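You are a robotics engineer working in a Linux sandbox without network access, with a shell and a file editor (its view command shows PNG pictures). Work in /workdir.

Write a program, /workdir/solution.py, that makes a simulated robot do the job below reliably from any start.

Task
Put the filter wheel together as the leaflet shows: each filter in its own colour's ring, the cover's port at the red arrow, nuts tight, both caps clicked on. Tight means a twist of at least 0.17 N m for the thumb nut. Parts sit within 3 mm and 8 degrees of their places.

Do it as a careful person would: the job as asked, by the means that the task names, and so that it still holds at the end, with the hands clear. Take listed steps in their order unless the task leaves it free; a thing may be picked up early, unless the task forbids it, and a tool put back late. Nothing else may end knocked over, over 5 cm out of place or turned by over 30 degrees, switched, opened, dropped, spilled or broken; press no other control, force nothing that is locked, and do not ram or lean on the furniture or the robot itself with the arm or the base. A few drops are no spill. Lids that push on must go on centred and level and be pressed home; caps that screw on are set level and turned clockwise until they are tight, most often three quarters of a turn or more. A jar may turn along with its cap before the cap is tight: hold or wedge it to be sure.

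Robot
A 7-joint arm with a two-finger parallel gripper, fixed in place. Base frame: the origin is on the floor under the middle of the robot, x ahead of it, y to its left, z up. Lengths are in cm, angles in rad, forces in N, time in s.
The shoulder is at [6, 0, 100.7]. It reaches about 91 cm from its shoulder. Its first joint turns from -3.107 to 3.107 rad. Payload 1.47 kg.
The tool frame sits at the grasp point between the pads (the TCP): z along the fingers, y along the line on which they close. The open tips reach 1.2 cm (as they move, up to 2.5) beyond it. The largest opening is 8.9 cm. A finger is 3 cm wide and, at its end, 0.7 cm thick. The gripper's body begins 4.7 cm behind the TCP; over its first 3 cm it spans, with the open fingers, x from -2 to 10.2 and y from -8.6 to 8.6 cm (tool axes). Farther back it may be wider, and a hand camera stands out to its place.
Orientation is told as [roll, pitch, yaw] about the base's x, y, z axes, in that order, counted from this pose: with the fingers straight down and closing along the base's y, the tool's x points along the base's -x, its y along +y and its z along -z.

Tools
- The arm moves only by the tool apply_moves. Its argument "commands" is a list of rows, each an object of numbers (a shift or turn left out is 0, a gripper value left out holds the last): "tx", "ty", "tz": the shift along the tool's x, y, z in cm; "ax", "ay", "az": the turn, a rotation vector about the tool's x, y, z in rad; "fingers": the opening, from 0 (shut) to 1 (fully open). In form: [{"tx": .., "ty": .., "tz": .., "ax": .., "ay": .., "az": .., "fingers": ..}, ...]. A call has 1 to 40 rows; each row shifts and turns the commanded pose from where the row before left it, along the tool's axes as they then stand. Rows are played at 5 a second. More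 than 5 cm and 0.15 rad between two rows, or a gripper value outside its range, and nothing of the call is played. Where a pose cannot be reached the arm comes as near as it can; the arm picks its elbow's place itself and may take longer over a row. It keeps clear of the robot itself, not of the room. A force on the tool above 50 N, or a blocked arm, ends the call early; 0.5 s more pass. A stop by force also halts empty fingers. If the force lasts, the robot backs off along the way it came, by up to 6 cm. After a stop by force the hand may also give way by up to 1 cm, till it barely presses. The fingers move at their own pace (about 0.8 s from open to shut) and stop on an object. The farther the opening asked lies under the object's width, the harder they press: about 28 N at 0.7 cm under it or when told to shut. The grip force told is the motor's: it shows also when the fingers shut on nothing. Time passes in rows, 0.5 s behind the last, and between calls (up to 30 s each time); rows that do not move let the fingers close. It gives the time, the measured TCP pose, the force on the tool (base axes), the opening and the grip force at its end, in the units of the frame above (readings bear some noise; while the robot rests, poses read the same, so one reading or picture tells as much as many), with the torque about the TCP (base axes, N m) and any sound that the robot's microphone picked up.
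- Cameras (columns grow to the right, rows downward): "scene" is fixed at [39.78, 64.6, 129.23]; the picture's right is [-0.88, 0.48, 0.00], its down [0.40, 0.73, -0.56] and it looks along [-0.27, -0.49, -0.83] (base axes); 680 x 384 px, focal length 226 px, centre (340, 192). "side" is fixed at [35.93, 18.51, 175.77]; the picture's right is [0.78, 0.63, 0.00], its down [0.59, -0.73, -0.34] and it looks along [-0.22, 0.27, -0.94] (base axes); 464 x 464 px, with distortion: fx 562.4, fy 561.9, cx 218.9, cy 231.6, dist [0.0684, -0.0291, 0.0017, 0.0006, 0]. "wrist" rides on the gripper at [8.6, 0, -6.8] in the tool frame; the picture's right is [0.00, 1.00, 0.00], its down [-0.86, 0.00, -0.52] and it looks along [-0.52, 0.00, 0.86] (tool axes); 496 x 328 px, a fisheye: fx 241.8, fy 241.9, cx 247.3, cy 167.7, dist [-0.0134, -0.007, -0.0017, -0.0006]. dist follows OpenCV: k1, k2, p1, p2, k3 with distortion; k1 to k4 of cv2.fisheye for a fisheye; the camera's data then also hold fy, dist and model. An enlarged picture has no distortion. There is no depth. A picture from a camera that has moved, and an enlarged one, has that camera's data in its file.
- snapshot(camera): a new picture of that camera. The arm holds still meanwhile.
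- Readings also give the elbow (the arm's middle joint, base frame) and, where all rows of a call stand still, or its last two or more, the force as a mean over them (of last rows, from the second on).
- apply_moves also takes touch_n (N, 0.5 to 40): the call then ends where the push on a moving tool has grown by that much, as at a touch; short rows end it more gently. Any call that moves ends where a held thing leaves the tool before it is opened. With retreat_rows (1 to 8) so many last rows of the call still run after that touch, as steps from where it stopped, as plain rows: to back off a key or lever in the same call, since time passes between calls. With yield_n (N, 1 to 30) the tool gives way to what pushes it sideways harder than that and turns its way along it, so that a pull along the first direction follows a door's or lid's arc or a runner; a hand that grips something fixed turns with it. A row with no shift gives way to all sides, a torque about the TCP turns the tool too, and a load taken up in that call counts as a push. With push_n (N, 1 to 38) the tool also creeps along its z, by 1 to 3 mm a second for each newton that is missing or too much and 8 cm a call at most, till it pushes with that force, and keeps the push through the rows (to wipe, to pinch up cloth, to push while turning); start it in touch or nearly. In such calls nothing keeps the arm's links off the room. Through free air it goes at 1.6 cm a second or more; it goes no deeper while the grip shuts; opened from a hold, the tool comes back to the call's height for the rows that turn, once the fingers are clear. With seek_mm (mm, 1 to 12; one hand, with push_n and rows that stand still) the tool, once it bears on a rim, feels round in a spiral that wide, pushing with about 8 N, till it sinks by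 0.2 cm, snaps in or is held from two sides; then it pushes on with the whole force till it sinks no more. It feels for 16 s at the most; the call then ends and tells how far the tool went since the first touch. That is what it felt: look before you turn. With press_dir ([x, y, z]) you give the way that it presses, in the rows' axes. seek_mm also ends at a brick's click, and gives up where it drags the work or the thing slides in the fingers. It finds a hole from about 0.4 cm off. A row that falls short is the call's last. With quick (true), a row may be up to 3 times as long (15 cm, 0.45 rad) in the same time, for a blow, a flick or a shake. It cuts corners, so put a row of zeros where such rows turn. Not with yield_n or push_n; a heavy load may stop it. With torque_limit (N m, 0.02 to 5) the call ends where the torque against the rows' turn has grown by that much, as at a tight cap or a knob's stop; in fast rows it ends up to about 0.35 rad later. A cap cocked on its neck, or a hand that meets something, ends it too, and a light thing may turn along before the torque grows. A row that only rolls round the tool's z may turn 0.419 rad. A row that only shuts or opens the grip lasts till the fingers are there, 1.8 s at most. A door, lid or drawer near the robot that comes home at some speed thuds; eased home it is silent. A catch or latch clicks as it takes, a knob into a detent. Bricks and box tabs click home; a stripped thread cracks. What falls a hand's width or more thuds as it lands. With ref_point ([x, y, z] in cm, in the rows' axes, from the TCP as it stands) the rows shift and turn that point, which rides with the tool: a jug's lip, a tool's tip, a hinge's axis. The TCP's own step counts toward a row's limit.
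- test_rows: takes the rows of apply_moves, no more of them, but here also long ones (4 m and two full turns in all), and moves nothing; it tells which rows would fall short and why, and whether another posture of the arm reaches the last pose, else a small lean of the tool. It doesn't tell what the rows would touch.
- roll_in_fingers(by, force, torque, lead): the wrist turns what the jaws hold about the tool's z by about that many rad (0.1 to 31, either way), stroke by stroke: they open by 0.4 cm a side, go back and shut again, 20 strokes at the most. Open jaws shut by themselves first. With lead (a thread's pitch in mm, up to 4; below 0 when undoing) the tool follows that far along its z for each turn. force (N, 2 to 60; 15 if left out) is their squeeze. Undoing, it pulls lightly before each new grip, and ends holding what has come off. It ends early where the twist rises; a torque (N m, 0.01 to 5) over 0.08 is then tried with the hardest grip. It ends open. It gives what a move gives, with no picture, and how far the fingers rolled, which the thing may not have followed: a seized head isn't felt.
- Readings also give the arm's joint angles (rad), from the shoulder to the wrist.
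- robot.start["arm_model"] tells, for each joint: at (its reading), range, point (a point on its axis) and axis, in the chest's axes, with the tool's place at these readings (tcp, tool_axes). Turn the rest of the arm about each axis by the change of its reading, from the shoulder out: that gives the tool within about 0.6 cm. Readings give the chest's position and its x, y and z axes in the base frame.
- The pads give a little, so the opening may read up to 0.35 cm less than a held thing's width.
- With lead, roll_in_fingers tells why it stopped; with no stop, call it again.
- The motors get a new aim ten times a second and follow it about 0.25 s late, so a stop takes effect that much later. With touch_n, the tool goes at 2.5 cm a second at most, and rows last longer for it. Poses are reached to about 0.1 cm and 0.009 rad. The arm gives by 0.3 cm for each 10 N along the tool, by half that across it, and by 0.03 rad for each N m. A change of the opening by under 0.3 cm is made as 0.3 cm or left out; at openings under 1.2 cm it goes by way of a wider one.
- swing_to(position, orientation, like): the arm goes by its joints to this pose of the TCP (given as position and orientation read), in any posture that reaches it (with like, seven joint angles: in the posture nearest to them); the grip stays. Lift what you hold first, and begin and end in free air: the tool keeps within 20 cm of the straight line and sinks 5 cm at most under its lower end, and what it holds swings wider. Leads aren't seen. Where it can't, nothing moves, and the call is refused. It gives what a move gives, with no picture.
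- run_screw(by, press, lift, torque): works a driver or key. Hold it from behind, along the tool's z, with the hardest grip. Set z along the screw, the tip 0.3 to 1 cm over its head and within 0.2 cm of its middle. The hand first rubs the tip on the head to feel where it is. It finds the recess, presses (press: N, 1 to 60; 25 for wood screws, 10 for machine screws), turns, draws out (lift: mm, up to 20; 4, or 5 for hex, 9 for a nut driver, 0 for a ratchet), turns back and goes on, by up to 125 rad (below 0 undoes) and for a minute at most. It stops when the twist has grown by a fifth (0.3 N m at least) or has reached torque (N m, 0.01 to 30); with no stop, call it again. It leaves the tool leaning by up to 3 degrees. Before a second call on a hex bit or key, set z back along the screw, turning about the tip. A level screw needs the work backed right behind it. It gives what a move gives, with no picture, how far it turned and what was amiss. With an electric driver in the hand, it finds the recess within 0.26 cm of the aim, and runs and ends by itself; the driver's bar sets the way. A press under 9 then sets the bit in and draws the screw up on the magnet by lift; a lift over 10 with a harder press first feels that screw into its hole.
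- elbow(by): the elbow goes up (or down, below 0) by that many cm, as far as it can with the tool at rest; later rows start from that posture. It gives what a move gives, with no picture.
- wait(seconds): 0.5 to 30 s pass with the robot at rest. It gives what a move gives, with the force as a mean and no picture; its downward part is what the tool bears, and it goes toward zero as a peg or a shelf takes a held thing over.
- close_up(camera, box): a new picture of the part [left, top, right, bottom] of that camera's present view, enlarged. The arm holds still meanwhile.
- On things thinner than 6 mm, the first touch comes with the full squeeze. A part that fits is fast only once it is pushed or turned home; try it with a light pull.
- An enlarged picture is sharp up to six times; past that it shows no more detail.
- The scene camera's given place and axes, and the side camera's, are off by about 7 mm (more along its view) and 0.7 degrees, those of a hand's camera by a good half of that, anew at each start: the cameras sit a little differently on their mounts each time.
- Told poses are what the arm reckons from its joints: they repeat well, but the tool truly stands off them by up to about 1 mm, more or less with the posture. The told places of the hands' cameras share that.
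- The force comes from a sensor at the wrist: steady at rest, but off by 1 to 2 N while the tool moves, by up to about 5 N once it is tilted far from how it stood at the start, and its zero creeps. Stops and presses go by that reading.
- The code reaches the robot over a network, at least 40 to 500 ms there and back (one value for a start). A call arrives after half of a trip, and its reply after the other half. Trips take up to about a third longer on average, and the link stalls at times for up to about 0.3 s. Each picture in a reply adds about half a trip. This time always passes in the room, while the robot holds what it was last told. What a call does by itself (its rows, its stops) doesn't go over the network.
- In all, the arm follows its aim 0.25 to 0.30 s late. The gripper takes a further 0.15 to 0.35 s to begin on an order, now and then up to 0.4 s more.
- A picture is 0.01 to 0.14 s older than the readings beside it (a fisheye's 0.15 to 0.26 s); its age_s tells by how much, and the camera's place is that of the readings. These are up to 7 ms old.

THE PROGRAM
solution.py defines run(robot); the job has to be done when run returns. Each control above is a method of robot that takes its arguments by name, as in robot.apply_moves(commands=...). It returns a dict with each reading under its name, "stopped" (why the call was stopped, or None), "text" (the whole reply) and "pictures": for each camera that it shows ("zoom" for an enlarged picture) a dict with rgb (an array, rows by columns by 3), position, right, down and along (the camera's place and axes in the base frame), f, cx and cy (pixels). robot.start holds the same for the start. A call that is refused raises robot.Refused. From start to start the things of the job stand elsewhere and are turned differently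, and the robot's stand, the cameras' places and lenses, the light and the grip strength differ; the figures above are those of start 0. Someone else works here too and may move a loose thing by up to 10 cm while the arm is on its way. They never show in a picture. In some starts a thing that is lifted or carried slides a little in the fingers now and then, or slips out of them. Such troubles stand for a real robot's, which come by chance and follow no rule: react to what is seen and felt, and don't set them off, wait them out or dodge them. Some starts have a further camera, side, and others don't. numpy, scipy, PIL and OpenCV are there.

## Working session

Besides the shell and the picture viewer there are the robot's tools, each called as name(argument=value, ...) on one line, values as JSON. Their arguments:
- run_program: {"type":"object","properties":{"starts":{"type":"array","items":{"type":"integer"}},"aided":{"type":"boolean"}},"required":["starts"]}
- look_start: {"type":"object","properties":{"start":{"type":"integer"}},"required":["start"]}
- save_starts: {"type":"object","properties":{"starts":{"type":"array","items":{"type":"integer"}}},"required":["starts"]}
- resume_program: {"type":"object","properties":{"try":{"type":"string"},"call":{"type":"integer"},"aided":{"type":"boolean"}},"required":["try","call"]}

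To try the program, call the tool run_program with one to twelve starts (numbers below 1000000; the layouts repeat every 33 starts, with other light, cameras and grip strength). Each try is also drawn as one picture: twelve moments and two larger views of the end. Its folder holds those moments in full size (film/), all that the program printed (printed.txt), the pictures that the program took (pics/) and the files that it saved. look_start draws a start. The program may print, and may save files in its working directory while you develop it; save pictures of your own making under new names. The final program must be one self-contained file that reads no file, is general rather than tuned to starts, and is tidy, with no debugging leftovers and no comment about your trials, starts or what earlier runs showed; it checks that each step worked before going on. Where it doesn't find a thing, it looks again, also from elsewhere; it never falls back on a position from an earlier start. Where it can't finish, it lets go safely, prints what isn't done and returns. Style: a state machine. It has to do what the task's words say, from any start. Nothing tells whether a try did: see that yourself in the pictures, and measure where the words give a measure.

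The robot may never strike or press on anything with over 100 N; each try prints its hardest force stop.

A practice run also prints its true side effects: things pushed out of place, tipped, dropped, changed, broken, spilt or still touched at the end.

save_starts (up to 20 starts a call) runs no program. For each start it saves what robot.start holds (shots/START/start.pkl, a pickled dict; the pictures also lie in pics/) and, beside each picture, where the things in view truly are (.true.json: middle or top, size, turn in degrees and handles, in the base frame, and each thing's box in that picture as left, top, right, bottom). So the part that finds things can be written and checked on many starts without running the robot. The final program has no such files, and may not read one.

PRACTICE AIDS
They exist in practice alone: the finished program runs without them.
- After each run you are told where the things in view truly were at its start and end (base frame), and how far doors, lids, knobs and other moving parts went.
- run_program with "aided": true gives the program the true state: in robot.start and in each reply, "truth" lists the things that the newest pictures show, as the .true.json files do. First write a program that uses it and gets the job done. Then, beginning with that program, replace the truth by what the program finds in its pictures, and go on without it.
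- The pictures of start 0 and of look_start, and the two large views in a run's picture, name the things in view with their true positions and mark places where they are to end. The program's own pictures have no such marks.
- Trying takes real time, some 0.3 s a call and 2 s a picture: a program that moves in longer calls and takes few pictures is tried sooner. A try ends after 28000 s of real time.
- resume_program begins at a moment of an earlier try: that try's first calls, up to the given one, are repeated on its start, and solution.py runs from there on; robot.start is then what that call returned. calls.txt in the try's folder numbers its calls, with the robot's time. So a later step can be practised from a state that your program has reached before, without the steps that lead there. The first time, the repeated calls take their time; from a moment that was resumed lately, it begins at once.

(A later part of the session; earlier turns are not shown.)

```bash
cd /workdir; cat src/10_geometry.py src/20_parts.py
```

```text
import copy
import enum
import itertools

import cv2
import numpy as np
from scipy.optimize import linear_sum_assignment
from scipy.spatial.transform import Rotation

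UP = np.array([0.0, 0.0, 1.0])
FINGERS_DOWN = np.diag([-1.0, 1.0, -1.0])


# ------------------------------------------------------------------ geometry

def turn(vector):
    return cv2.Rodrigues(np.asarray(vector, float))[0]


def turn_of(matrix):
    return Rotation.from_matrix(matrix).as_rotvec()


def unit(v):
    return v / np.maximum(np.linalg.norm(v, axis=-1, keepdims=True), 1e-12)


def wrap(angle):
    return (angle + np.pi) % (2 * np.pi) - np.pi


def heading(angle):
    return np.stack([np.cos(angle), np.sin(angle), np.zeros_like(angle, float)], -1)


class Pose:
    """A place p and a turn R; `a @ b` chains poses and `a(points)` carries points out of a's frame."""

    def __init__(self, p=(0, 0, 0), R=None):
        self.p = np.array(p, float)
        self.R = np.eye(3) if R is None else np.array(R, float)

    def __call__(self, points):
        return np.asarray(points, float) @ self.R.T + self.p

    def __matmul__(self, other):
        return Pose(self(other.p), self.R @ other.R)

    @property
    def inv(self):
        return Pose(-self.p @ self.R, self.R.T)

    @property
    def yaw(self):
        return np.arctan2(self.R[1, 0], self.R[0, 0])

    @property
    def tilt(self):
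        return np.arccos(np.clip(self.R[2, 2], -1, 1))

    def shifted(self, by):
        return Pose(self.p + by, self.R)

    def raised(self, by):
        return self.shifted(by * UP)

    def at_height(self, z):
        return self.raised(z - self.p[2])


def upright(p, yaw=0.0):
    return Pose(p, turn(yaw * UP))


def hand_down(p, yaw, lean=0.0):
    """The tool at p with its fingers down. The camera stands out towards yaw + pi; a lean raises it and points them that way."""
    return Pose(p, turn(yaw * UP) @ FINGERS_DOWN @ turn([0, lean, 0]))


def hand_yaw(tool):
    return np.arctan2(-tool.R[0, 1], tool.R[1, 1])


class Cylinder:
    """An upright solid in a part's frame."""

    def __init__(self, radius, low, high, x=0.0, y=0.0):
        self.radius, self.low, self.high, self.xy = radius, low, high, np.array([x, y])

    def distance(self, points):
        side = np.linalg.norm(points[..., :2] - self.xy, axis=-1) - self.radius
        ends = np.maximum(self.low - points[..., 2], points[..., 2] - self.high)
        return np.where(np.minimum(side, ends) > 0, np.hypot(side, ends), np.maximum(side, ends))

    def hides(self, points, eye, margin):
        ray, start = eye - points, points[:, :2] - self.xy
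        a, b = (np.array([[self.low - margin], [self.high + margin]]) - points[:, 2]) / (ray[:, 2] + 1e-9)
        first, last = np.clip(np.minimum(a, b), 0, 1), np.clip(np.maximum(a, b), 0, 1)
        nearest = np.clip(-(start * ray[:, :2]).sum(1) / ((ray[:, :2] ** 2).sum(1) + 1e-9), first, last)
        return (last > first) & (np.linalg.norm(start + nearest[:, None] * ray[:, :2], axis=1) < self.radius + margin)

    def outline(self):
        ring = self.radius * heading(np.linspace(0, 2 * np.pi, 24, endpoint=False))
        return np.concatenate([ring + [*self.xy, z] for z in (self.low, self.high)])


class Box:
    """A solid with its faces square to its frame's axes."""

    def __init__(self, corner, opposite):
        self.low, self.high = np.minimum(corner, opposite), np.maximum(corner, opposite)

    def distance(self, points):
        out = np.maximum(self.low - points, points - self.high)
        return np.linalg.norm(np.maximum(out, 0), axis=-1) + np.minimum(out.max(-1), 0)

    def hides(self, points, eye, margin):
        ray = eye - points + 1e-9
        a, b = (self.low - margin - points) / ray, (self.high + margin - points) / ray
        return np.maximum(np.minimum(a, b).max(1), 0) < np.minimum(np.maximum(a, b).min(1), 1)

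    def outline(self):
        steps = [np.linspace(a, b, n) for a, b, n in zip(self.low, self.high, (5, 5, 3))]
        return np.array(list(itertools.product(*steps)))


class Placed:
    """A solid at a pose."""

    def __init__(self, solid, pose):
        self.solid, self.pose = solid, pose

    def distance(self, points):
        return self.solid.distance(self.pose.inv(points))

    def hides(self, points, eye, margin):
        return self.solid.hides(self.pose.inv(points), self.pose.inv(eye), margin)

    def outline(self):
        return self.pose(self.solid.outline())


class Shape:
    """A part as the edges that a camera sees of it, and as solids that hide things or stand in the way.

    An edge point is a row of four vectors: its place, its tangent, the step to the other edge of its chamfer
    (the light decides which of the two shows), and for the foot of a wall the direction from which it is seen.
    """

    def __init__(self, *solids):
        self.solids, self.walls, self.rows = list(solids), [], np.zeros((0, 4, 3))

    @staticmethod
    def _rows(points, tangents, chamfer=0.0, outward=0.0):
        return np.stack(np.broadcast_arrays(points, tangents, chamfer, outward), 1)

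    def rim(self, radius, z, x=0.0, y=0.0, foot=False, count=None, chamfer=(0.0, 0.0)):
        """A level circle; its chamfer goes so far outwards and upwards."""
        count = count or int(np.clip(36 * radius, 16, 120))
        out = heading((np.arange(count) + 0.3) * 2 * np.pi / count)
        rows = self._rows(radius * out + [x, y, z], np.cross(UP, out), chamfer[0] * out + chamfer[1] * UP, out * foot)
        self.rows = np.concatenate([self.rows, rows])
        return self

    def line(self, a, b, count=20):
        a, b = np.array(a, float), np.array(b, float)
        points = a + np.linspace(0, 1, count + 2)[1:-1, None] * (b - a)
        self.rows = np.concatenate([self.rows, self._rows(points, unit(b - a))])
        return self

    def wall(self, radius, low, high, x=0.0, y=0.0, count=8):
        """The two outlines of an upright cylinder."""
        self.walls.append((radius, np.linspace(low, high, count + 2)[1:-1], np.array([x, y, 0.0])))
        return self

    def __add__(self, other):
        both = Shape(*self.solids, *other.solids)
        both.walls, both.rows = self.walls + other.walls, np.concatenate([self.rows, other.rows])
        return both

    def at(self, pose):
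        """The shape moved to an upright pose."""
        moved = Shape(*(Placed(solid, pose) for solid in self.solids))
        moved.walls = [(radius, heights, pose(foot)) for radius, heights, foot in self.walls]
        moved.rows = self.rows @ pose.R.T + np.outer((1, 0, 0, 0), pose.p)
        return moved

    @property
    def points(self):
        return self.rows[:, 0]

    def edges(self, eye):
        """The rows of the edge points seen from `eye` (in the part's frame)."""
        outward, below = self.rows[:, 3], eye[2] < self.points[:, 2]
        rows = [self.rows[~outward.any(1) | below | ((unit(eye - self.points) * outward).sum(1) > 0.08)]]
        for radius, heights, foot in self.walls:
            to_eye = eye - foot
            away = np.hypot(*to_eye[:2])
            if away > radius + 0.2 * abs(to_eye[2]):
                for side in (-1, 1):
                    angle = np.arctan2(to_eye[1], to_eye[0]) + side * np.arccos(radius / away)
                    rows.append(self._rows(foot + radius * heading(angle) + heights[:, None] * UP, UP))
        rows = np.concatenate(rows)
        return rows[~self.hides(rows[:, 0], eye, -0.03)]

    def hides(self, points, eye, margin):
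        hidden = np.zeros(len(points), bool)
        for solid in self.solids:
            hidden |= solid.hides(points, eye, margin)
        return hidden

    def distance(self, points):
        return np.min([solid.distance(points) for solid in self.solids], axis=0)

    def outline(self):
        return np.concatenate([solid.outline() for solid in self.solids])


class Tent:
    """The standing leaflet: two leaves that lean together over its x axis."""

    HALF_WIDTH, HALF_DEPTH, HEIGHT = 21.0, 9.65, 26.5

    def distance(self, points):
        slope = unit(np.array([self.HEIGHT, self.HALF_DEPTH]))
        leaf = (np.abs(points[..., 1]) - self.HALF_DEPTH) * slope[0] + points[..., 2] * slope[1]
        leaf, end = np.maximum(leaf, points[..., 2] - self.HEIGHT), np.abs(points[..., 0]) - self.HALF_WIDTH
        return np.where(np.minimum(leaf, end) > 0, np.hypot(leaf, end), np.maximum(leaf, end))

    def hides(self, points, eye, margin):
        return (self.distance(points + np.linspace(0, 1, 12)[:, None, None] * (eye - points)) < margin).any(0)


# --------------------------------------------------------------------- parts
# Every part's frame has its origin in the middle of the face that it rests on.

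BASE_TOP, PLATE_TOP, SHAFT_TOP, POST_TOP, STUD_TOP = 4.0, 4.4, 7.3, 7.9, 9.3
POST_X, PIN_RADIUS, RING_RADIUS = 8.5, 2.1, 4.5
DISC_TOP, HUB_TOP, POCKET_FLOOR = 0.74, 1.96, 0.22
COVER_TOP, PORT_TOP = 4.4, 6.2
PORT = np.array([0.0, -RING_RADIUS, 0.0])
SIXTHS = np.arange(6) * np.pi / 3
RING_ANGLES = SIXTHS + np.pi / 6  # counted from the disc's pin hole


def stud_shape(x):
    return (Shape(Cylinder(0.3, POST_TOP, STUD_TOP - 0.1, x)).rim(0.2, STUD_TOP, x)
            .wall(0.3, STUD_TOP - 0.85, STUD_TOP - 0.1, x))


def shaft_shape():
    return (Shape(Cylinder(0.5, PLATE_TOP, SHAFT_TOP - 0.15)).rim(0.36, SHAFT_TOP, count=24)
            .rim(0.5, SHAFT_TOP - 0.14, count=24).wall(0.5, SHAFT_TOP - 0.85, SHAFT_TOP - 0.15))


def base_shape():
    shape = Shape(Box((-10, -8, 0), (10, 8, BASE_TOP - 0.25)))
    corners = [(10, 8), (-10, 8), (-10, -8), (10, -8)]
    for a, b in zip(corners, corners[1:] + corners[:1]):
        shape.line((*a, BASE_TOP - 0.2), (*b, BASE_TOP - 0.2), 30)
    shape.rim(2.48, PLATE_TOP, count=60).rim(1.5, BASE_TOP + 0.1, *PORT[:2])
    for x in (-POST_X, POST_X):
        post = Shape(Cylinder(0.7, BASE_TOP, POST_TOP, x)).rim(0.7, POST_TOP, x).wall(0.7, BASE_TOP, POST_TOP, x)
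        shape = shape + post + stud_shape(x)
    return shape + shaft_shape().wall(0.5, PLATE_TOP, SHAFT_TOP - 0.9)


def disc_shape():
    shape = Shape(Cylinder(6.6, 0, DISC_TOP), Cylinder(1.2, DISC_TOP, HUB_TOP))
    for x, y, _ in RING_RADIUS * heading(RING_ANGLES):
        shape.rim(1.96, DISC_TOP, x, y, count=40).rim(1.495, DISC_TOP, x, y, count=32)
    shape.rim(0.487, DISC_TOP, PIN_RADIUS).rim(0.28, DISC_TOP, PIN_RADIUS)
    return shape.rim(1.2, HUB_TOP).rim(0.535, HUB_TOP).rim(6.6, DISC_TOP, count=60)


def port_shape():
    x, y, top = *PORT[:2], PORT_TOP - 0.06
    shape = Shape(Cylinder(1.8, COVER_TOP, top, x, y)).rim(1.795, top, x, y, chamfer=(-0.06, 0.06))
    shape.rim(1.25, top, x, y, count=24, chamfer=(0.06, 0.06))
    return shape.rim(1.8, COVER_TOP + 0.02, x, y, foot=True).wall(1.8, COVER_TOP, top, x, y)


def cover_shape():
    shape = Shape(Cylinder(7.25, 0, COVER_TOP), Box((-9.7, -1.17, COVER_TOP - 0.4), (9.7, 1.17, COVER_TOP))).rim(7.235, COVER_TOP)
    shape.rows = shape.rows[np.abs(shape.points[:, 1]) > 1.3]  # the ears are flush with the top
    for side in (-1, 1):
        shape.rim(0.41, COVER_TOP, side * POST_X, count=24)
        ear = [(side * x, y, COVER_TOP - 0.02) for x, y in ((7.3, -1.19), (9.68, -1.19), (9.68, 1.19), (7.3, 1.19))]
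        for a, b in zip(ear, ear[1:]):
            shape.line(a, b, 8)
    return shape + port_shape()


def round_shape(radius, foot, top, chamfer, bore=None):
    shape = Shape(Cylinder(radius, foot, top - chamfer)).rim(radius, foot, foot=True, count=48).wall(radius, foot, top)
    shape.rim(radius, top - chamfer, count=48, chamfer=(-chamfer, chamfer))
    return shape.rim(bore, top - chamfer, count=40, chamfer=(chamfer, chamfer)) if bore else shape


def nut_shape():
    collar = Shape(Cylinder(0.74, 0.05, 0.4)).rim(0.69, 0, foot=True, count=32, chamfer=(0.05, 0.05)).rim(0.41, 0, count=32)
    return round_shape(1.19, 0.4, 1.4, 0, 0.33) + collar


def leaflet_shape():
    shape, (x, y, z) = Shape(Tent()), (Tent.HALF_WIDTH, Tent.HALF_DEPTH, Tent.HEIGHT)
    return shape.line((-x, -y, 0), (x, -y, 0), 40).line((-x, -y, 0), (-x, 0, z)).line((x, -y, 0), (x, 0, z))


def tip_depth(opening):
    """How far the fingertips reach beyond the TCP; the fingers ride on a 5.5 cm parallelogram."""
    return np.sqrt(5.5 ** 2 - (opening / 2 - 0.894) ** 2) - 3.004


def finger_edges(opening):
    """The fingers' outlines as the hand's camera sees them, in the tool's frame."""
    half, tip, shape = opening / 2, tip_depth(opening), Shape()
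    for side in (-1, 1):
        pad = [(x, side * half, tip - z) for x, z in ((1.1, 0.244), (-1.1, 0.244), (-1.4, 0.5), (-1.4, 3.0))]
        shape.line(pad[0], pad[1], 16).line(pad[2], pad[3], 16)
        shape.line((1.405, side * (half + 0.25), tip - 0.1), (1.405, side * (half + 0.6), tip - 0.1), 8)
        shoulder = [(1.156, side * (half + y), tip - z) for y, z in ((0.85, 1.544), (1.15, 1.544), (1.244, 1.7), (1.244, 2.7))]
        shape.line(shoulder[0], shoulder[1], 8).line(shoulder[2], shoulder[3], 10)
    return shape


def hand_shape(opening):
    """The fingers as solids, in the tool's frame."""
    half, tip, solids = opening / 2, tip_depth(opening), []
    for side in (-1, 1):
        solids += [Box((-1.5, side * half, tip - 1.7), (1.5, side * (half + 0.7), tip)),
                   Box((-1.5, side * half, tip - 3.8), (1.5, side * (half + 1.3), tip - 1.6)),
                   Box((-1.9, side * half, -8), (1.9, side * (half + 3.2), tip - 3.7))]
    return Shape(*solids)


def hand_outline(opening):
    reach = max(6.0, opening / 2 + 4.2)
    body = [Box((-2, -reach, -10), (2, reach, -4.7)), Box((-4, -6, -19), (4, 6, -7.7)),
            Box((4, -2.5, -11), (11, 2.5, -4.7)), Cylinder(5.0, -30, -19)]
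    return Shape(*hand_shape(opening).solids, *body).outline()


class Kind:
    """A sort of part: its shape, and the upright cylinder (width, middle) that the fingers take, down to `tips`."""

    def __init__(self, name, shape, width=0.0, tips=0.0, middle=(0, 0, 0), is_round=False):
        self.name, self.shape, self.width, self.is_round = name, shape, width, is_round
        self.grip = np.array(middle) + tips * UP
        self.outline = shape.outline()
        self.radius = np.linalg.norm(self.outline[:, :2], axis=1).max()
        self.height = self.outline[:, 2].max()
        self.core = np.linspace(*np.sort(shape.solids[0].outline()[:, 2])[[0, -1]], 11)[:, None] * UP
        self.middle = self.core.mean(0)
        self.end_for_end = Pose(2 * self.middle, FINGERS_DOWN)


BASE = Kind("base", base_shape())
DISC = Kind("filter disc", disc_shape(), 2.4, DISC_TOP + 0.15)
COVER = Kind("cover", cover_shape(), 3.6, COVER_TOP + 0.2, PORT)
FILTER = Kind("filter", round_shape(1.398, 0, 1.4, 0.05, 1.15).rim(1.15, 0), 2.8, 0.45, is_round=True)
SHAFT_CAP = Kind("shaft cap", round_shape(1.0, 0, 1.2, 0.1).rim(0.62, 0, count=32, chamfer=(-0.1, 0.1)), 2.0, 0.2, is_round=True)
NUT = Kind("thumb nut", nut_shape(), 2.4, 0.25, is_round=True)
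DUST_CAP = Kind("dust cap", round_shape(2.118, 0, 1.2, 0.1).rim(1.935, 0, count=48, chamfer=(-0.1, 0.1)), 4.24, 0.2, is_round=True)
LEAFLET = leaflet_shape()
KIT = {BASE: 1, DISC: 1, COVER: 1, FILTER: 6, SHAFT_CAP: 1, NUT: 2, DUST_CAP: 1}
SMALL = [kind for kind in KIT if kind.is_round]
```

```bash
cd /workdir; cat src/30_vision.py; cat w/tail.py; cat w/rl.py; cat w/dev.sh
```

```text
# -------------------------------------------------------------------- vision

SHARED_ERROR = 0.25  # neighbouring edge points err alike, so each counts only this much
EDGE_BIAS = 0.008  # cm; light and blur make a part look so much larger or smaller, and so nearer or farther


def camera_pose(picture):
    u, _, vt = np.linalg.svd(np.array([picture["right"], picture["down"], picture["along"]], float).T)
    return Pose(picture["position"], u @ vt)


def to_pixels(lens, rays):
    """Directions in a camera's frame as pixels, for a pinhole or a fisheye."""
    off_axis = np.maximum(np.hypot(rays[..., 0], rays[..., 1]), 1e-9)
    if lens.get("model") == "fisheye":
        angle = np.arctan2(off_axis, rays[..., 2])
        spread = angle * np.polyval([*lens["dist"][::-1], 1], np.minimum(angle, 1.5) ** 2) / off_axis
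    else:
        spread = 1 / np.maximum(rays[..., 2], 1e-3)
    return rays[..., :2] * spread[..., None] * [lens["f"], lens.get("fy", lens["f"])] + [lens["cx"], lens["cy"]]


def to_rays(lens, pixels):
    flat = (pixels - [lens["cx"], lens["cy"]]) / [lens["f"], lens.get("fy", lens["f"])]
    if lens.get("model") != "fisheye":
        return unit(np.c_[flat, np.ones(len(flat))])
    angle = bent = np.linalg.norm(flat, axis=1)
    for _ in range(4):
        angle = bent / np.polyval([*lens["dist"][::-1], 1], angle ** 2)
    return np.c_[unit(flat) * np.sin(angle)[:, None], np.cos(angle)]


class View:
    """A picture of the hand's camera, the tool's pose at that moment, and what is known to block the sight."""

    def __init__(self, picture, tool, mount, blockers):
        self.lens, self.tool, self.mount, self.blockers = picture, tool, mount, blockers
        self.image = cv2.GaussianBlur(picture["rgb"].astype(np.float32), (0, 0), 1.0)
        self.size = np.array(self.image.shape[1::-1])

    @property
    def camera(self):
        return self.tool @ self.mount

    def behind(self, blockers):
        """The same view, with more things in the way."""
        view = copy.copy(self)
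        view.blockers = self.blockers + list(blockers)
        return view

    def pixels(self, points):
        return to_pixels(self.lens, self.camera.inv(points))

    def sees(self, points):
        pixels = self.pixels(points)
        seen = ((pixels > 3) & (pixels < self.size - 4)).all(1) & (unit(self.camera.inv(points))[:, 2] > 0.55)
        for shape, pose in self.blockers:
            seen &= ~shape.hides(pose.inv(points), pose.inv(self.camera.p), 0.05)
        return seen

    def sample(self, pixels):
        grid = pixels.astype(np.float32)
        return cv2.remap(self.image, grid[..., 0], grid[..., 1], cv2.INTER_CUBIC, borderMode=cv2.BORDER_REPLICATE)

    def colours(self, points):
        """The colours of those points that are in sight."""
        points = points[self.sees(points)]
        return self.sample(self.pixels(points[None]))[0] if len(points) else np.zeros((0, 3))

    def match(self, shape, pose, reach):
        """Seeks the shape's edges within `reach` cm of where `pose` puts them.

        Gives the points that were matched (part's frame), for each the normal of the plane through the camera
        and the edge found (camera's frame), their weights, and how many points were in sight.
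        """
        rows = shape.edges(pose.inv(self.camera.p))
        own, tangents, chamfers, _ = rows[self.sees(pose(rows[:, 0]))].transpose(1, 0, 2)
        if len(own) < 3:
            return np.zeros((0, 3)), np.zeros((0, 3)), np.zeros(0), 0
        pixels = self.pixels(pose(own))
        along = unit(self.pixels(pose(own + 0.01 * tangents)) - pixels)
        across = along[:, ::-1] * [-1, 1]
        grain = np.median(np.linalg.norm(pose(own) - self.camera.p, axis=1)) / self.lens["f"]
        span = int(np.clip(reach / grain, 3, 40))
        steps = np.arange(-span - 1.5, span + 1.6, 0.5)
        lines = pixels[:, None] + steps[:, None] * across[:, None]
        profile = sum(self.sample(lines + side * along[:, None]) for side in (-2, 0, 2)) / 3
        slope = np.linalg.norm(profile[:, 4:] - profile[:, :-4], axis=2) / 2
        before, here, after, steps = slope[:, :-2], slope[:, 1:-1], slope[:, 2:], steps[3:-3]
        merit = np.sqrt(here) * np.exp(-0.5 * (steps / (0.8 * span)) ** 2) * ((here >= before) & (here > after))
        best = np.arange(len(own)), merit.argmax(1)
        shift = 0.25 * (before[best] - after[best]) / np.minimum(before[best] - 2 * here[best] + after[best], -1e-6)
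        found = pixels + (steps[best[1]] + np.clip(shift, -0.5, 0.5))[:, None] * across
        normals = unit(np.cross(to_rays(self.lens, found), to_rays(self.lens, found + along)))
        off = [np.abs(self.misses(points, normals, pose)[0]) for points in (own, own + chamfers)]
        own = own + chamfers * (off[1] < off[0])[:, None]
        good = (merit[best] > 0) & (here[best] > 1.2)
        weights = here[best] ** 2 / (here[best] ** 2 + 6) / np.hypot(0.008, 0.3 * grain) ** 2
        return own[good], normals[good], weights[good], len(own)

    def misses(self, own, normals, pose):
        """How far each matched point lies off its edge (cm), and the direction in which that is measured."""
        normals = normals @ self.camera.R.T
        return ((pose(own) - self.camera.p) * normals).sum(1), normals

    def plan(self, centre, span, grain):
        """The picture laid onto the level plane through `centre`, `span` cm each way, and where that is in sight."""
        steps = np.arange(-round(span / grain), round(span / grain) + 1) * grain
        points = centre + np.stack([*np.meshgrid(steps, steps), np.zeros((len(steps),) * 2)], -1)
        shrink = grain * self.lens["f"] / np.linalg.norm(centre - self.camera.p)
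        image = cv2.GaussianBlur(self.image, (0, 0), 0.5 * shrink) if shrink > 2 else self.image
        pixels = self.pixels(points).astype(np.float32)
        flat = cv2.remap(image, pixels[..., 0], pixels[..., 1], cv2.INTER_LINEAR, borderMode=cv2.BORDER_REPLICATE)
        coarse = points[::2, ::2]
        seen = self.sees(coarse.reshape(-1, 3)).reshape(coarse.shape[:2]).repeat(2, 0).repeat(2, 1)
        return flat, seen[:len(steps), :len(steps)]

    def edge_plan(self, centre, span, grain):
        """The plan's edge directions as two maps: the cosine and the sine of the doubled angle."""
        flat, seen = self.plan(centre, span, grain)
        dx, dy = (cv2.Sobel(flat, cv2.CV_32F, *order, scale=1 / 8) for order in ((1, 0), (0, 1)))
        xx, yy, xy = (dx * dx).sum(2), (dy * dy).sum(2), (dx * dy).sum(2)
        gain = seen / (xx + yy + (0.04 * flat.mean(2) + 1) ** 2)
        return np.dstack([(yy - xx) * gain, -2 * xy * gain]).astype(np.float32)


class Fit:
    """A fitted pose with its `count` edge points in sight, of which those that were matched lie off by `misses`.

    `support` is the share of them that the pictures bear out; `score` also weighs how closely they do.
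    """

    def __init__(self, pose, misses, count):
        self.pose, self.count = pose, count
        self.support = np.sum(np.abs(misses) < 1) / max(count, 20)
        self.score = np.sum(np.exp(-2 * np.square(misses))) / max(count, 20)


def fit(views, shape, pose, slack, reaches=(0.3, 0.2, 0.12, 0.07, 0.05), prior=None, frame=np.eye(3)):
    """Moves a shape onto the edges in the views.

    `slack` tells how far it may stray from `prior` (or the first pose): three shifts and three turns in `frame`.
    """
    prior = prior or pose
    axes = np.kron(np.eye(2), frame)
    stiffness = axes @ np.diag(1 / np.square(np.maximum(slack, 1e-5))) @ axes.T
    for reach in reaches:
        matches = [(view, *view.match(shape, pose, reach)) for view in views]
        for _ in range(4):
            normal = stiffness.copy()
            push = stiffness @ np.r_[prior.p - pose.p, turn_of(prior.R @ pose.R.T)]
            for view, own, normals, weights, _ in matches:
                miss, direction = view.misses(own, normals, pose)
                weights = SHARED_ERROR * weights / (1 + miss ** 2 / ((0.25 * reach) ** 2 + 1 / weights))
                slopes = np.c_[direction, np.cross(own @ pose.R.T, direction)]
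                weighted = slopes.T * weights
                if len(own) > 1:
                    swell = (direction * ((own - own.mean(0)) @ pose.R.T)).sum(1) * EDGE_BIAS / np.linalg.norm(own.std(0))
                    weighted -= np.outer(weighted @ swell, weights * swell) / (1 + weights @ swell ** 2)
                normal += weighted @ slopes
                push -= weighted @ miss
            step = np.linalg.solve(normal, push)
            pose = Pose(pose.p + step[:3], turn(step[3:]) @ pose.R)
    misses, count = [], 0
    for view in views:
        own, normals, _, seen = view.match(shape, pose, 0.15)
        grain = np.linalg.norm(pose.p - view.camera.p) / view.lens["f"]
        misses.extend(view.misses(own, normals, pose)[0] / max(0.035, 0.9 * grain))
        count += seen
    return Fit(pose, misses, count)


def best_fit(views, shape, starts, slack, **options):
    return max((fit(views, shape, start, slack, **options) for start in starts), key=lambda result: result.score)


def fit_any_way_up(views, kind, middle):
    """Fits a small part round about `middle`, whether it stands, lies or leans; more edges borne out count for more."""
    def merit(result):
        return result.score * result.count ** 0.5

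    twelfths, rise = heading(np.r_[SIXTHS, RING_ANGLES]), 0.5 * (len(views) > 1)
    shifts = [0 * UP, *0.55 * twelfths[:6]]
    starts = [*itertools.product([*shifts, *0.3 * twelfths[6:], *0.85 * twelfths[6:]], [0 * UP, np.pi * twelfths[0]]),
              *itertools.product(shifts, [*np.pi / 2 * twelfths, *0.4 * twelfths[:6], *0.8 * twelfths[6:]])]
    rough = [fit(views, kind.shape, Pose(middle + shift, turn(tip)) @ Pose(-kind.middle), (0.5, 0.5, rise, 0, 0, 0.2), (0.35, 0.2, 0.12))
             for shift, tip in starts]
    return max((fit(views, kind.shape, result.pose @ end, [0.3] * 3 + [0.1] * 3, (0.15, 0.1, 0.07, 0.05))
                for result in sorted(rough, key=merit)[-10:] for end in (Pose(), kind.end_for_end)), key=merit)


def peaks(scores, centre, grain, most):
    """The best places in a stack of score maps around `centre`, as (score, place, index of the map)."""
    best, which = np.max(scores, 0), np.argmax(scores, 0)
    found = []
    for _ in range(most):
        row, column = np.unravel_index(best.argmax(), best.shape)
        offset = np.array([column - best.shape[1] // 2, row - best.shape[0] // 2, 0]) * grain
        found.append((float(best[row, column]), centre + offset, which[row, column]))
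        cv2.circle(best, (int(column), int(row)), int(1.8 / grain), -9.0, -1)
    return found


def locate(view, shapes, centre, span, grain, most=1):
    """Searches `span` cm around `centre` for the level edges of any of the shapes; gives peaks."""
    edges = [shape.rows[~shape.rows[:, 3].any(1), :2] for shape in shapes]
    half = int(max(np.abs(rows[:, 0, :2]).max() for rows in edges) / grain) + 2
    heights = np.concatenate(edges)[:, 0, 2]
    bands = [np.round(rows[:, 0, 2] - heights.min()) for rows in edges]
    plans = {band: view.edge_plan(centre + heights[np.concatenate(bands) == band].mean() * UP, span + half * grain, grain)
             for band in np.unique(np.concatenate(bands))}
    scores = []
    for rows, levels in zip(edges, bands):
        column, row = (np.round(rows[:, 0, :2] / grain).astype(int) + half).T
        angles = 2 * np.arctan2(rows[:, 1, 1], rows[:, 1, 0])
        scores.append(0)
        for band in np.unique(levels):
            stencil = np.zeros((2 * half + 1, 2 * half + 1, 2), np.float32)
            np.add.at(stencil, (row, column), heading(angles)[:, :2] * (levels == band)[:, None] / len(rows))
            scores[-1] += cv2.matchTemplate(plans[band], stencil, cv2.TM_CCORR)
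    return peaks(scores, centre, grain, most)


def tint(colours):
    """Colours without their brightness: the direction tells the hue and the length the saturation."""
    red, green, blue = np.moveaxis(np.asarray(colours, float), -1, 0)
    return np.stack([red - (green + blue) / 2, 0.87 * (green - blue)], -1) / (np.max(colours, -1)[..., None] + 8)


def own_tint(colours):
    """The tint of a painted face, taken from the spots that glare has washed out least."""
    tints = tint(colours)
    strength = np.linalg.norm(tints, axis=1)
    return np.median(tints[strength >= np.median(strength)], axis=0)


def locate_colour(view, colour, radius, centre, span, most):
    """Searches `span` cm around `centre` for spots of that tint and radius which stand out; gives peaks."""
    grain = 0.2
    flat, seen = view.plan(centre, span, grain)
    around = cv2.medianBlur(flat.astype(np.uint8), 2 * int(2.5 * radius / grain) + 1)
    stands_out = np.minimum(np.linalg.norm(flat - around, axis=2) / (0.4 * around.mean(2) + 5), 1)
    alike = seen * stands_out * np.exp(-np.sum((tint(flat) - colour) ** 2, 2) / 0.1)
    spot, surround = (cv2.GaussianBlur(alike, (0, 0), size * radius / grain) for size in (0.6, 1.6))
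    return peaks([spot - surround], centre, grain, most)


def locate_leaflet(views, centre, bench_tint, paper_tint):
    """Seeks the leaflet's foot: bare bench before it and beside its ends, paper behind it. Gives (score, pose)."""
    grain, half, span = 0.5, 54, 55
    bare = []
    for view in views:
        flat, seen = view.plan(centre, span + half * grain, grain)
        to_paper, to_bench = (np.linalg.norm(tint(flat) - other, axis=2) for other in (paper_tint, bench_tint))
        bare.append(np.where(seen, np.clip(2 * (to_paper - to_bench) / np.linalg.norm(paper_tint - bench_tint), -1, 1), -9))
    bare = np.max(bare, 0)
    bare = np.where(bare < -1, 0, bare).astype(np.float32)
    steps = np.arange(-half, half + 1) * grain
    cells, yaws, scores = np.stack([*np.meshgrid(steps, steps), np.zeros((len(steps),) * 2)], -1), np.radians(np.arange(0, 360, 2)), []
    for yaw in yaws:
        x, y, _ = np.moveaxis(upright((0, 0, 0), -yaw)(cells), -1, 0)
        beyond = np.abs(x) - Tent.HALF_WIDTH
        zones = (beyond < 0) & (y < 0) & (y > -3), (beyond < 0) & (y > 0) & (y < 3), (beyond > 0) & (beyond < 3) & (np.abs(y - 1) < 1)
        stencil = sum(sign * zone / zone.sum() for sign, zone in zip((1, -1, 0.6), zones))
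        scores.append(cv2.matchTemplate(bare, stencil.astype(np.float32), cv2.TM_CCORR))
    score, place, index = peaks(scores, centre, grain, 1)[0]
    return score, upright(place, yaws[index]) @ Pose((0, Tent.HALF_DEPTH, 0))


def calibrate_on_fingers(view, opening):
    """Shifts the camera's mount (in place) so that the fingers stand where the view shows them."""
    view.blockers, mount = [], view.mount
    starts = [view.tool @ Pose(mount.R @ shift) for shift in itertools.product((-0.5, 0, 0.5), (-0.5, 0, 0.5), (-1, 0, 1))]
    best = best_fit([view], finger_edges(opening), starts, (0.8, 0.8, 0.8, 0, 0, 0), reaches=(0.4, 0.25, 0.12, 0.05), prior=view.tool)
    if best.support > 0.7:
        mount.p = mount.p - view.tool.inv(best.pose.p)
    return best.support > 0.7


def calibrate_on_part(views, shape, poses):
    """Corrects the camera's mount (in place) from views of one resting part and its pose in each; gives the part's fit.

    The wrist turns between the views, which shows its axis. The fingertips' height is kept as it was found before.
    """
    mount, pose = views[0].mount, poses[0]
    first, tips = Pose(mount.p, mount.R), 1.5 * UP
    slack = np.r_[50, 50, 50, 0.004, 0.004, 5, 0.05, 0.05, 0.002, [0.01] * 3]
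    arm_error = np.diag(1 / np.square([0.01] * 3 + [0.0004] * 3))
    for reach in (0.1, 0.07, 0.05):
        matches = [view.match(shape, start, reach) for view, start in zip(views, poses)]
        for _ in range(4):
            change = mount @ first.inv
            normal = np.diag(1 / slack ** 2)
            push = normal @ np.r_[0, 0, 0, np.cross(pose.R[:, 2], UP), tips - change(tips), -turn_of(change.R)]
            for view, start, (own, normals, weights, _) in zip(views, poses, matches):
                weights = weights / (1 + view.misses(own, normals, start)[0] ** 2 * weights) * SHARED_ERROR
                miss, direction = view.misses(own, normals, pose)
                camera = np.c_[direction @ view.tool.R, np.cross(pose(own) - view.tool(tips), direction) @ view.tool.R]
                slopes = np.c_[direction, np.cross(own @ pose.R.T, direction), -camera]
                weighted = camera.T * weights
                shared = np.diag(weights) - weighted.T @ np.linalg.solve(weighted @ camera + arm_error, weighted)
                normal += slopes.T @ shared @ slopes
                push -= slopes.T @ shared @ miss
            step = np.linalg.solve(normal, push)
            pose = Pose(pose.p + step[:3], turn(step[3:6]) @ pose.R)
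            before = [view.camera for view in views]
            mount.p, mount.R = tips + step[6:9] + turn(step[9:]) @ (mount.p - tips), turn(step[9:]) @ mount.R
            poses = [view.camera @ old.inv @ start for view, old, start in zip(views, before, poses)]
        poses = [fit([view], shape, start, (1, 1, 1, 0.05, 0.05, 0.05), (reach,)).pose for view, start in zip(views, poses)]
    return fit(views, shape, pose, (1, 1, 1, 0.004, 0.004, 0.1), (0.07,))




# ======================= DEV HARNESS (not part of the final program) =======================
import pickle, time, os, sys, traceback
np.set_printoptions(precision=2, suppress=True, linewidth=200)
_STD=('time_s','position','orientation','wrist_force','torque','grip_width','grasp_force','joint angles','elbow','chest position','chest axes','mean force','stops so far')
_CONST={n:globals()[n] for n in ('BASE','DISC','COVER','FILTER','SHAFT_CAP','NUT','DUST_CAP','LEAFLET')}
_TR=[None]
def say(*a):
    if _TR[0]: print(*a,file=_TR[0],flush=True)
def _strip(r):
    if isinstance(r,dict) and r.get('pictures'):
        r=dict(r); r['pictures']={k:{**{a:b for a,b in p.items() if a!='rgb'},'shape':p['rgb'].shape} for k,p in r['pictures'].items()}
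    return r
class Logged:
    def __init__(s,robot,n=0):
        s._r=robot; s.start=robot.start; s.Refused=robot.Refused; s.n=n; s.f=open('log.pkl','wb'); s.truth=None
        pickle.dump((n,'start',{},_strip(robot.start)),s.f); s.real=0
    def __getattr__(s,name):
        def call(**kw):
            t=time.time()
            try: r=getattr(s._r,name)(**kw)
            except s.Refused as e:
                say(f'  #{s.n} {name} REFUSED {e}'); pickle.dump((s.n,name,kw,str(e)),s.f); raise
            s.n+=1; pickle.dump((s.n,name,kw,_strip(r)),s.f); s.f.flush(); s.real+=time.time()-t
            if r.get('truth'): s.truth=r['truth']
            o={k:v for k,v in kw.items() if k not in('commands','like','camera')}
            if 'position' in r and name not in('snapshot','close_up'):
                ex=[l[:110] for l in r['text'].split('\n') if l.split(':')[0] not in _STD and not l.startswith('joints allow')]
                say(f"  #{s.n} {name}[{len(kw.get('commands',[]))}] {o if name!='swing_to' and o else ''} t={r['time_s']} p={r['position']} o={r['orientation']} F={r.get('mean force',r['wrist_force'])} w={r['grip_width']}/{r['grasp_force']} j={np.array(r['joint angles'])} {ex or ''} ({time.time()-t:.0f}s)")
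            else: say(f"  #{s.n} {name} {o} {r['text'][:160] if name=='test_rows' and 'would fall short' in r else ''} ({time.time()-t:.0f}s)")
            return r
        return call
class _P(pickle.Pickler):
    def persistent_id(s,o):
        if isinstance(o,Logged): return 'robot'
        if isinstance(o,np.ndarray) and o.dtype==np.uint8 and o.ndim==3: return ('img',o.shape)
        for n,c in _CONST.items():
            if o is c: return n
    def reducer_override(s,o):
        if isinstance(o,type) and globals().get(o.__name__) is o: return (eval,(f"__import__('builtins')._DEV['{o.__name__}']",))
        return NotImplemented
def _load(path,robot):
    import builtins; builtins._DEV=globals()
    class U(pickle.Unpickler):
        def persistent_load(s,n): return robot if n=='robot' else np.zeros(n[1],np.uint8) if isinstance(n,tuple) else _CONST[n]
    return U(open(path,'rb')).load()
def _name(shape):
    return next((n for n,c in _CONST.items() if getattr(c,'shape',c) is shape),'shape')
_depth=[0]; _R=[None]
def draw(v,items,im=None):
    im=v.lens['rgb'].copy() if im is None else im
    for shape,pose in items:
        P=pose(shape.edges(pose.inv(v.camera.p))[:,0])
        if len(P):
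            P=P[v.sees(P)]
            for u in v.pixels(P): cv2.circle(im,(int(u[0]*16),int(u[1]*16)),16,(255,0,255),-1,cv2.LINE_AA,4)
    return im
def _traced(f):
    def g(views,shape,*a,**k):
        _depth[0]+=1
        try: r=f(views,shape,*a,**k)
        finally: _depth[0]-=1
        if not _depth[0] and _R[0] is not None:
            who=sys._getframe(1).f_code.co_name
            if who=='fit_part': who=sys._getframe(2).f_code.co_name
            if who=='<dictcomp>': who='identify'
            if who not in('<listcomp>','<genexpr>','calibrate_on_part','fit_any_way_up') and not(who=='identify' and r.support<.62): say(f"      {who} {_name(shape)} s={r.support:.2f} n={r.count} p={r.pose.p} yaw={np.degrees(r.pose.yaw):.1f} tilt={r.pose.tilt:.3f}")
        return r
    return g
fit=_traced(fit); best_fit=_traced(best_fit)
_faw=fit_any_way_up
def fit_any_way_up(views,kind,middle):
    r=_faw(views,kind,middle); say(f'      any_way[{len(views)}] {kind.name} from {middle} s={r.support:.2f} n={r.count} mid={r.pose(kind.middle)} tilt={r.pose.tilt:.2f}'); return r
def _hook(cls,name):
    f=getattr(cls,name)
    def g(job,*a,**k):
        if sys._getframe(1).f_code.co_name=='run':
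            R=job.robot; os.makedirs('states',exist_ok=True)
            with open(f'states/{R.n:04d}_{name}.pkl','wb') as o: _P(o).dump((name,job.__dict__))
            say(f"== {name.upper()} @{R.n} [{job.steps[0].name if job.steps else ''}] real {time.time()-_T0:.0f}s (calls {R.real:.0f}s)"+(f" hold={job.hold.p} {turn_of(job.hold.R@FINGERS_DOWN)}" if getattr(job,'hold',None) is not None else ''))
            try: return f(job,*a,**k)
            except Trouble as e: say('!! TROUBLE',e); raise
        return f(job,*a,**k)
    setattr(cls,name,g)
for _s in State:
    if hasattr(Job,_s.name.lower()): _hook(Job,_s.name.lower())
_T0=time.time()
def run(robot):
    import glob
    _TR[0]=open('trace.txt','w'); R=_R[0]=Logged(robot,RESUME[1] if RESUME else 0)
    try:
        if RESUME:
            name,d=_load(sorted(glob.glob(f'/workdir/runs/{RESUME[0]}/states/{RESUME[1]:04d}_{RESUME[2] if len(RESUME)>2 else ""}*'))[0],R)
            job=Job.__new__(Job); job.__dict__.update(d); job.state=State[name.upper()]
        else: job=Job(R)
        job.run()
    except Exception: say(traceback.format_exc()); raise
    finally: say(f'END real {time.time()-_T0:.0f}s calls {R.n}')
"""load a dev run: calls, views, states"""
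import sys,pickle,glob,os,json; sys.path[:0]=['/workdir','/workdir/w']
import numpy as np, cv2
exec(open('/workdir/main.py').read()); exec(open('/workdir/w/tail.py').read()); RESUME=None
from mont import mont
def calls(run):
    f=open(f'/workdir/runs/{run}/log.pkl','rb'); L={}
    while True:
        try: n,name,kw,r=pickle.load(f)
        except (EOFError,pickle.UnpicklingError): return L
        if not isinstance(r,str): L[n]=(name,kw,r)
import functools
@functools.lru_cache(None)
def picmap(run):
    ns=[n for n,(name,kw,r) in calls(run).items() if name in('snapshot','close_up')]
    fs=sorted((f for f in glob.glob(f'/workdir/runs/{run}/pics/*_[zw]*.png') if int(os.path.basename(f).split('_')[0])>0),key=lambda f:int(os.path.basename(f).split('_')[0]))
    if len(fs)!=len(ns): print('pic count',len(fs),len(ns))
    return dict(zip(ns[::-1],fs[::-1]))
def picfile(run,n): return picmap(run)[n]
def with_rgb(run,n,r):
    if r.get('pictures'):
        r=dict(r); r['pictures']={k:dict(p) for k,p in r['pictures'].items()}
        for k,p in r['pictures'].items():
            fs=[picfile(run,n)] if n in picmap(run) else glob.glob(f'/workdir/runs/{run}/pics/000_{k}.png')
            p['rgb']=cv2.imread(fs[0])[...,::-1].copy() if fs else np.zeros(p['shape'],np.uint8)
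    return r
class Replay:
    class Refused(Exception): pass
    def __init__(s,run,n):
        s.run,s.L,s.n=run,calls(run),n; s.start=with_rgb(run,0,s.L[min(s.L)][2])
    def __getattr__(s,name):
        def call(**kw):
            s.n+=1; was,_,r=s.L[s.n]
            assert was==name,(s.n,was,name)
            return with_rgb(s.run,s.n,r)
        return call
def job_at(run,n,name=''):
    """the job as it was at the last state that began at or before call n"""
    fs=[f for f in glob.glob(f'/workdir/runs/{run}/states/*_{name}*.pkl') if int(os.path.basename(f)[:4])<=n]
    f=max(fs,key=lambda f:(int(os.path.basename(f)[:4]),os.path.getmtime(f)))
    R=Replay(run,int(os.path.basename(f)[:4])); nm,d=_load(f,R)
    job=Job.__new__(Job); job.__dict__.update(d); job.began=nm; return job
def view_at(job,n):
    R=job.robot; name,kw,r=R.L[n]; r=with_rgb(R.run,n,r)
    job.arm.reading=next(R.L[k][2] for k in range(n-1,-1,-1) if k in R.L and 'position' in R.L[k][2] and R.L[k][0] not in('snapshot','close_up','test_rows'))
    v=job.camera._view(r['pictures']['wrist' if name=='snapshot' else 'zoom']); v.truth=r.get('truth'); return v
def sheet(ims,cols=3,w=420,out='/workdir/w/a.png'):
    ims=[cv2.resize(i,(w,int(w*i.shape[0]/i.shape[1])),interpolation=cv2.INTER_AREA) for i in ims]
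    rows=[]
    for k in range(0,len(ims),cols):
        r=ims[k:k+cols]; h=max(i.shape[0] for i in r)
        rows.append(np.hstack([np.pad(i,((0,h-i.shape[0]),(0,0),(0,0))) for i in r]+[np.zeros((h,w,3),np.uint8)]*(cols-len(r))))
    cv2.imwrite(out,np.vstack(rows)[...,::-1])
def pics(run,ns,**k):
    ims=[]
    for n in ns:
        im=cv2.imread(picfile(run,n))[...,::-1].copy()
        cv2.putText(im,str(n),(5,int(im.shape[1]/14)),0,im.shape[1]/450,(255,255,0),2); ims.append(im)
    sheet(ims,**k)
#!/bin/sh
# usage: w/dev.sh ["('018_start0',123)"]
cd /workdir; cat src/*.py > main.py; { cat main.py w/tail.py; echo "RESUME=${1:-None}"; } > solution.py; cp solution.py w/devmain.py; python3 -c "import solution"
```

```bash
cd /workdir; grep -n "roll_in_fingers\|== \|TROUBLE" runs/022_start90/trace.txt | cut -c1-330 | sed -n '/thumb nut 1/,$p' | head -60
```

```text
452:== APPROACH @252 [thumb nut 1] real 997s (calls 657s)
458:== GRASP @255 [thumb nut 1] real 1006s (calls 663s)
465:== CARRY @260 [thumb nut 1] real 1020s (calls 675s) hold=[-0.05 -0.    2.84] [ 0.01 -0.   -0.35]
467:== ALIGN @261 [thumb nut 1] real 1025s (calls 680s) hold=[-0.05 -0.    2.84] [ 0.01 -0.   -0.35]
476:== INSERT @265 [thumb nut 1] real 1034s (calls 688s) hold=[-0.06 -0.02  2.8 ] [ 0.   -0.   -0.35]
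478:== START_NUT @266 [thumb nut 1] real 1037s (calls 691s) hold=[-0.06 -0.02  2.8 ] [ 0.   -0.   -0.35]
485:== TIGHTEN @272 [thumb nut 1] real 1067s (calls 721s)
490:  #276 roll_in_fingers[0] {'by': 31.0, 'force': 15, 'torque': 0.25, 'lead': 1.0} t=700.1 p=[28.72, 43.64, 85.42] o=[-0.009, -0.009, 1.711] F=[0.47, -0.16, -0.41] w=3.55/0.2 j=[ 0.81  0.22  0.29  2.13 -0.09  0.79  2.59] ['fingers rolled: 16.581', 'strokes: 6'] (97s)
495:  #280 roll_in_fingers[0] {'by': 19.641259875167435, 'force': 15, 'torque': 0.25, 'lead': 1.0} t=765.1 p=[28.73, 43.76, 85.33] o=[-0.002, -0.009, 1.527] F=[0.42, -0.21, -0.24] w=3.55/0.1 j=[ 0.89  0.22  0.21  2.12 -0.06  0.8   2.75] ['fingers rolled: 15.882', 'strokes: 6'] (118s)
500:  #284 roll_in_fingers[0] {'by': 7.0, 'force': 15, 'torque': 0.25, 'lead': 1.0} t=819.3 p=[28.65, 43.69, 85.22] o=[0.001, -0.009, -2.624] F=[0.33, -0.52, -0.07] w=3.6/0.0 j=[ 0.67  0.25  0.44  2.1  -0.14  0.82  0.67] ['fingers rolled: 6.999', 'strokes: 6'] (74s)
505:  #288 roll_in_fingers[0] {'by': 7.0, 'force': 15, 'torque': 0.215, 'lead': 1.0} t=836.3 p=[28.71, 43.72, 85.33] o=[0.0, 0.0, -3.004] F=[0.33, -0.19, -0.17] w=3.65/0.1 j=[ 0.71  0.24  0.4   2.11 -0.13  0.81  1.04] ['fingers rolled: 0.349', 'strokes: 2', 'stopped: the twist at the wrist rose to the torque asked for'] (24s)
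510:  #292 roll_in_fingers[0] {'by': 7.0, 'force': 15, 'torque': 0.215, 'lead': 1.0} t=866.0 p=[28.7, 43.75, 85.31] o=[0.0, -0.003, -2.012] F=[0.12, -0.47, -0.04] w=3.55/0.1 j=[ 0.59  0.26  0.52  2.11 -0.17  0.82  0.09] ['fingers rolled: 1.798', 'strokes: 4', 'stopped: the twist at the wrist rose to the torque asked for'] (41s)
514:== FINISH_STEP @294 [thumb nut 1] real 1452s (calls 1103s)
515:== APPROACH @294 [thumb nut 2] real 1452s (calls 1103s)
522:== GRASP @298 [thumb nut 2] real 1459s (calls 1109s)
529:== BRING_NEARER @303 [thumb nut 2] real 1474s (calls 1122s) hold=[-1.13  0.    2.72] [ 0.4  -0.19 -2.24]
534:== APPROACH @307 [thumb nut 2] real 1484s (calls 1131s)
539:== GRASP @310 [thumb nut 2] real 1493s (calls 1137s)
546:== CARRY @315 [thumb nut 2] real 1505s (calls 1149s) hold=[-0.03  0.    2.77] [-0.  -0.  -0.7]
548:== ALIGN @316 [thumb nut 2] real 1513s (calls 1156s) hold=[-0.03  0.    2.77] [-0.  -0.  -0.7]
559:== INSERT @322 [thumb nut 2] real 1526s (calls 1168s) hold=[-0.04 -0.01  2.75] [-0.   0.  -0.7]
561:== START_NUT @323 [thumb nut 2] real 1530s (calls 1173s) hold=[-0.04 -0.01  2.75] [-0.   0.  -0.7]
568:== TIGHTEN @329 [thumb nut 2] real 1569s (calls 1211s)
573:  #333 roll_in_fingers[0] {'by': 31.0, 'force': 15, 'torque': 0.25, 'lead': 1.0} t=1015.8 p=[27.95, 26.7, 85.66] o=[0.003, -0.007, 2.765] F=[0.47, -0.28, 0.03] w=3.55/0.1 j=[ 0.33 -0.28  0.56  2.63  0.22  0.76  1.09] ['fingers rolled: 15.359', 'strokes: 6'] (100s)
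578:  #337 roll_in_fingers[0] {'by': 23.17345227085682, 'force': 15, 'torque': 0.25, 'lead': 1.0} t=1082.1 p=[27.97, 26.74, 85.39] o=[-0.005, 0.001, 0.662] F=[0.35, -0.24, 0.03] w=3.55/0.1 j=[-0.01 -0.36  0.91  2.62  0.4   0.79  3.06] ['fingers rolled: 17.802', 'strokes: 7'] (97s)
583:  #341 roll_in_fingers[0] {'by': 7.0, 'force': 15, 'torque': 0.25, 'lead': 1.0} t=1147.8 p=[28.04, 26.74, 85.18] o=[-0.004, 0.002, 0.242] F=[0.38, -0.47, 0.11] w=3.55/0.0 j=[-0.47 -0.87  1.31  2.56  0.95  1.12  3.06] ['fingers rolled: 5.236', 'strokes: 8'] (84s)
588:  #345 roll_in_fingers[0] {'by': 7.0, 'force': 15, 'torque': 0.215, 'lead': 1.0} t=1172.1 p=[27.85, 26.66, 85.27] o=[0.009, 0.009, 0.236] F=[1.1, -0.3, 0.0] w=2.35/28.1 j=[-0.48 -0.9   1.3   2.56  0.98  1.16  3.04] ['the forearm leant on something, up to 92 N', 'hardest press of base, trunk or arm so far: 79 N', "stopped: th
593:!! TROUBLE the arm did not get there: stopped in row 1: the arm was blocked (forearm on the robot's body); the commanded pose is now the measured one
594:== RECOVER @348 [thumb nut 2] real 1911s (calls 1552s)
596:!! TROUBLE the arm did not get there: stopped in row 2: the arm was blocked (arm near the robot's body); the commanded pose is now the measured one
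597:== RECOVER @349 [thumb nut 2] real 1914s (calls 1554s)
599:!! TROUBLE the arm did not get there: out of reach
600:== RECOVER @350 [thumb nut 2] real 1917s (calls 1557s)
602:!! TROUBLE the arm did not get there: stopped in row 1: the held thing left the tool; the commanded pose is now the measured one
603:== RECOVER @351 [thumb nut 2] real 1918s (calls 1559s)
605:!! TROUBLE the arm did not get there: out of reach
606:== RECOVER @352 [thumb nut 2] real 1920s (calls 1561s)
608:!! TROUBLE the arm did not get there: out of reach
609:== RECOVER @353 [thumb nut 2] real 1921s (calls 1562s)
611:!! TROUBLE the arm did not get there: out of reach
612:== RECOVER @354 [thumb nut 2] real 1922s (calls 1563s)
614:!! TROUBLE the arm did not get there: out of reach
615:== RECOVER @355 [thumb nut 2] real 1923s (calls 1563s)
617:!! TROUBLE the arm did not get there: out of reach
618:== RECOVER @356 [thumb nut 2] real 1924s (calls 1564s)
620:!! TROUBLE the arm did not get there: out of reach
621:== RECOVER @357 [thumb nut 2] real 1925s (calls 1565s)
623:!! TROUBLE the arm did not get there: out of reach
624:== RETIRE @358 [thumb nut 2] real 1926s (calls 1566s)
626:!! TROUBLE the arm did not get there: out of reach
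```

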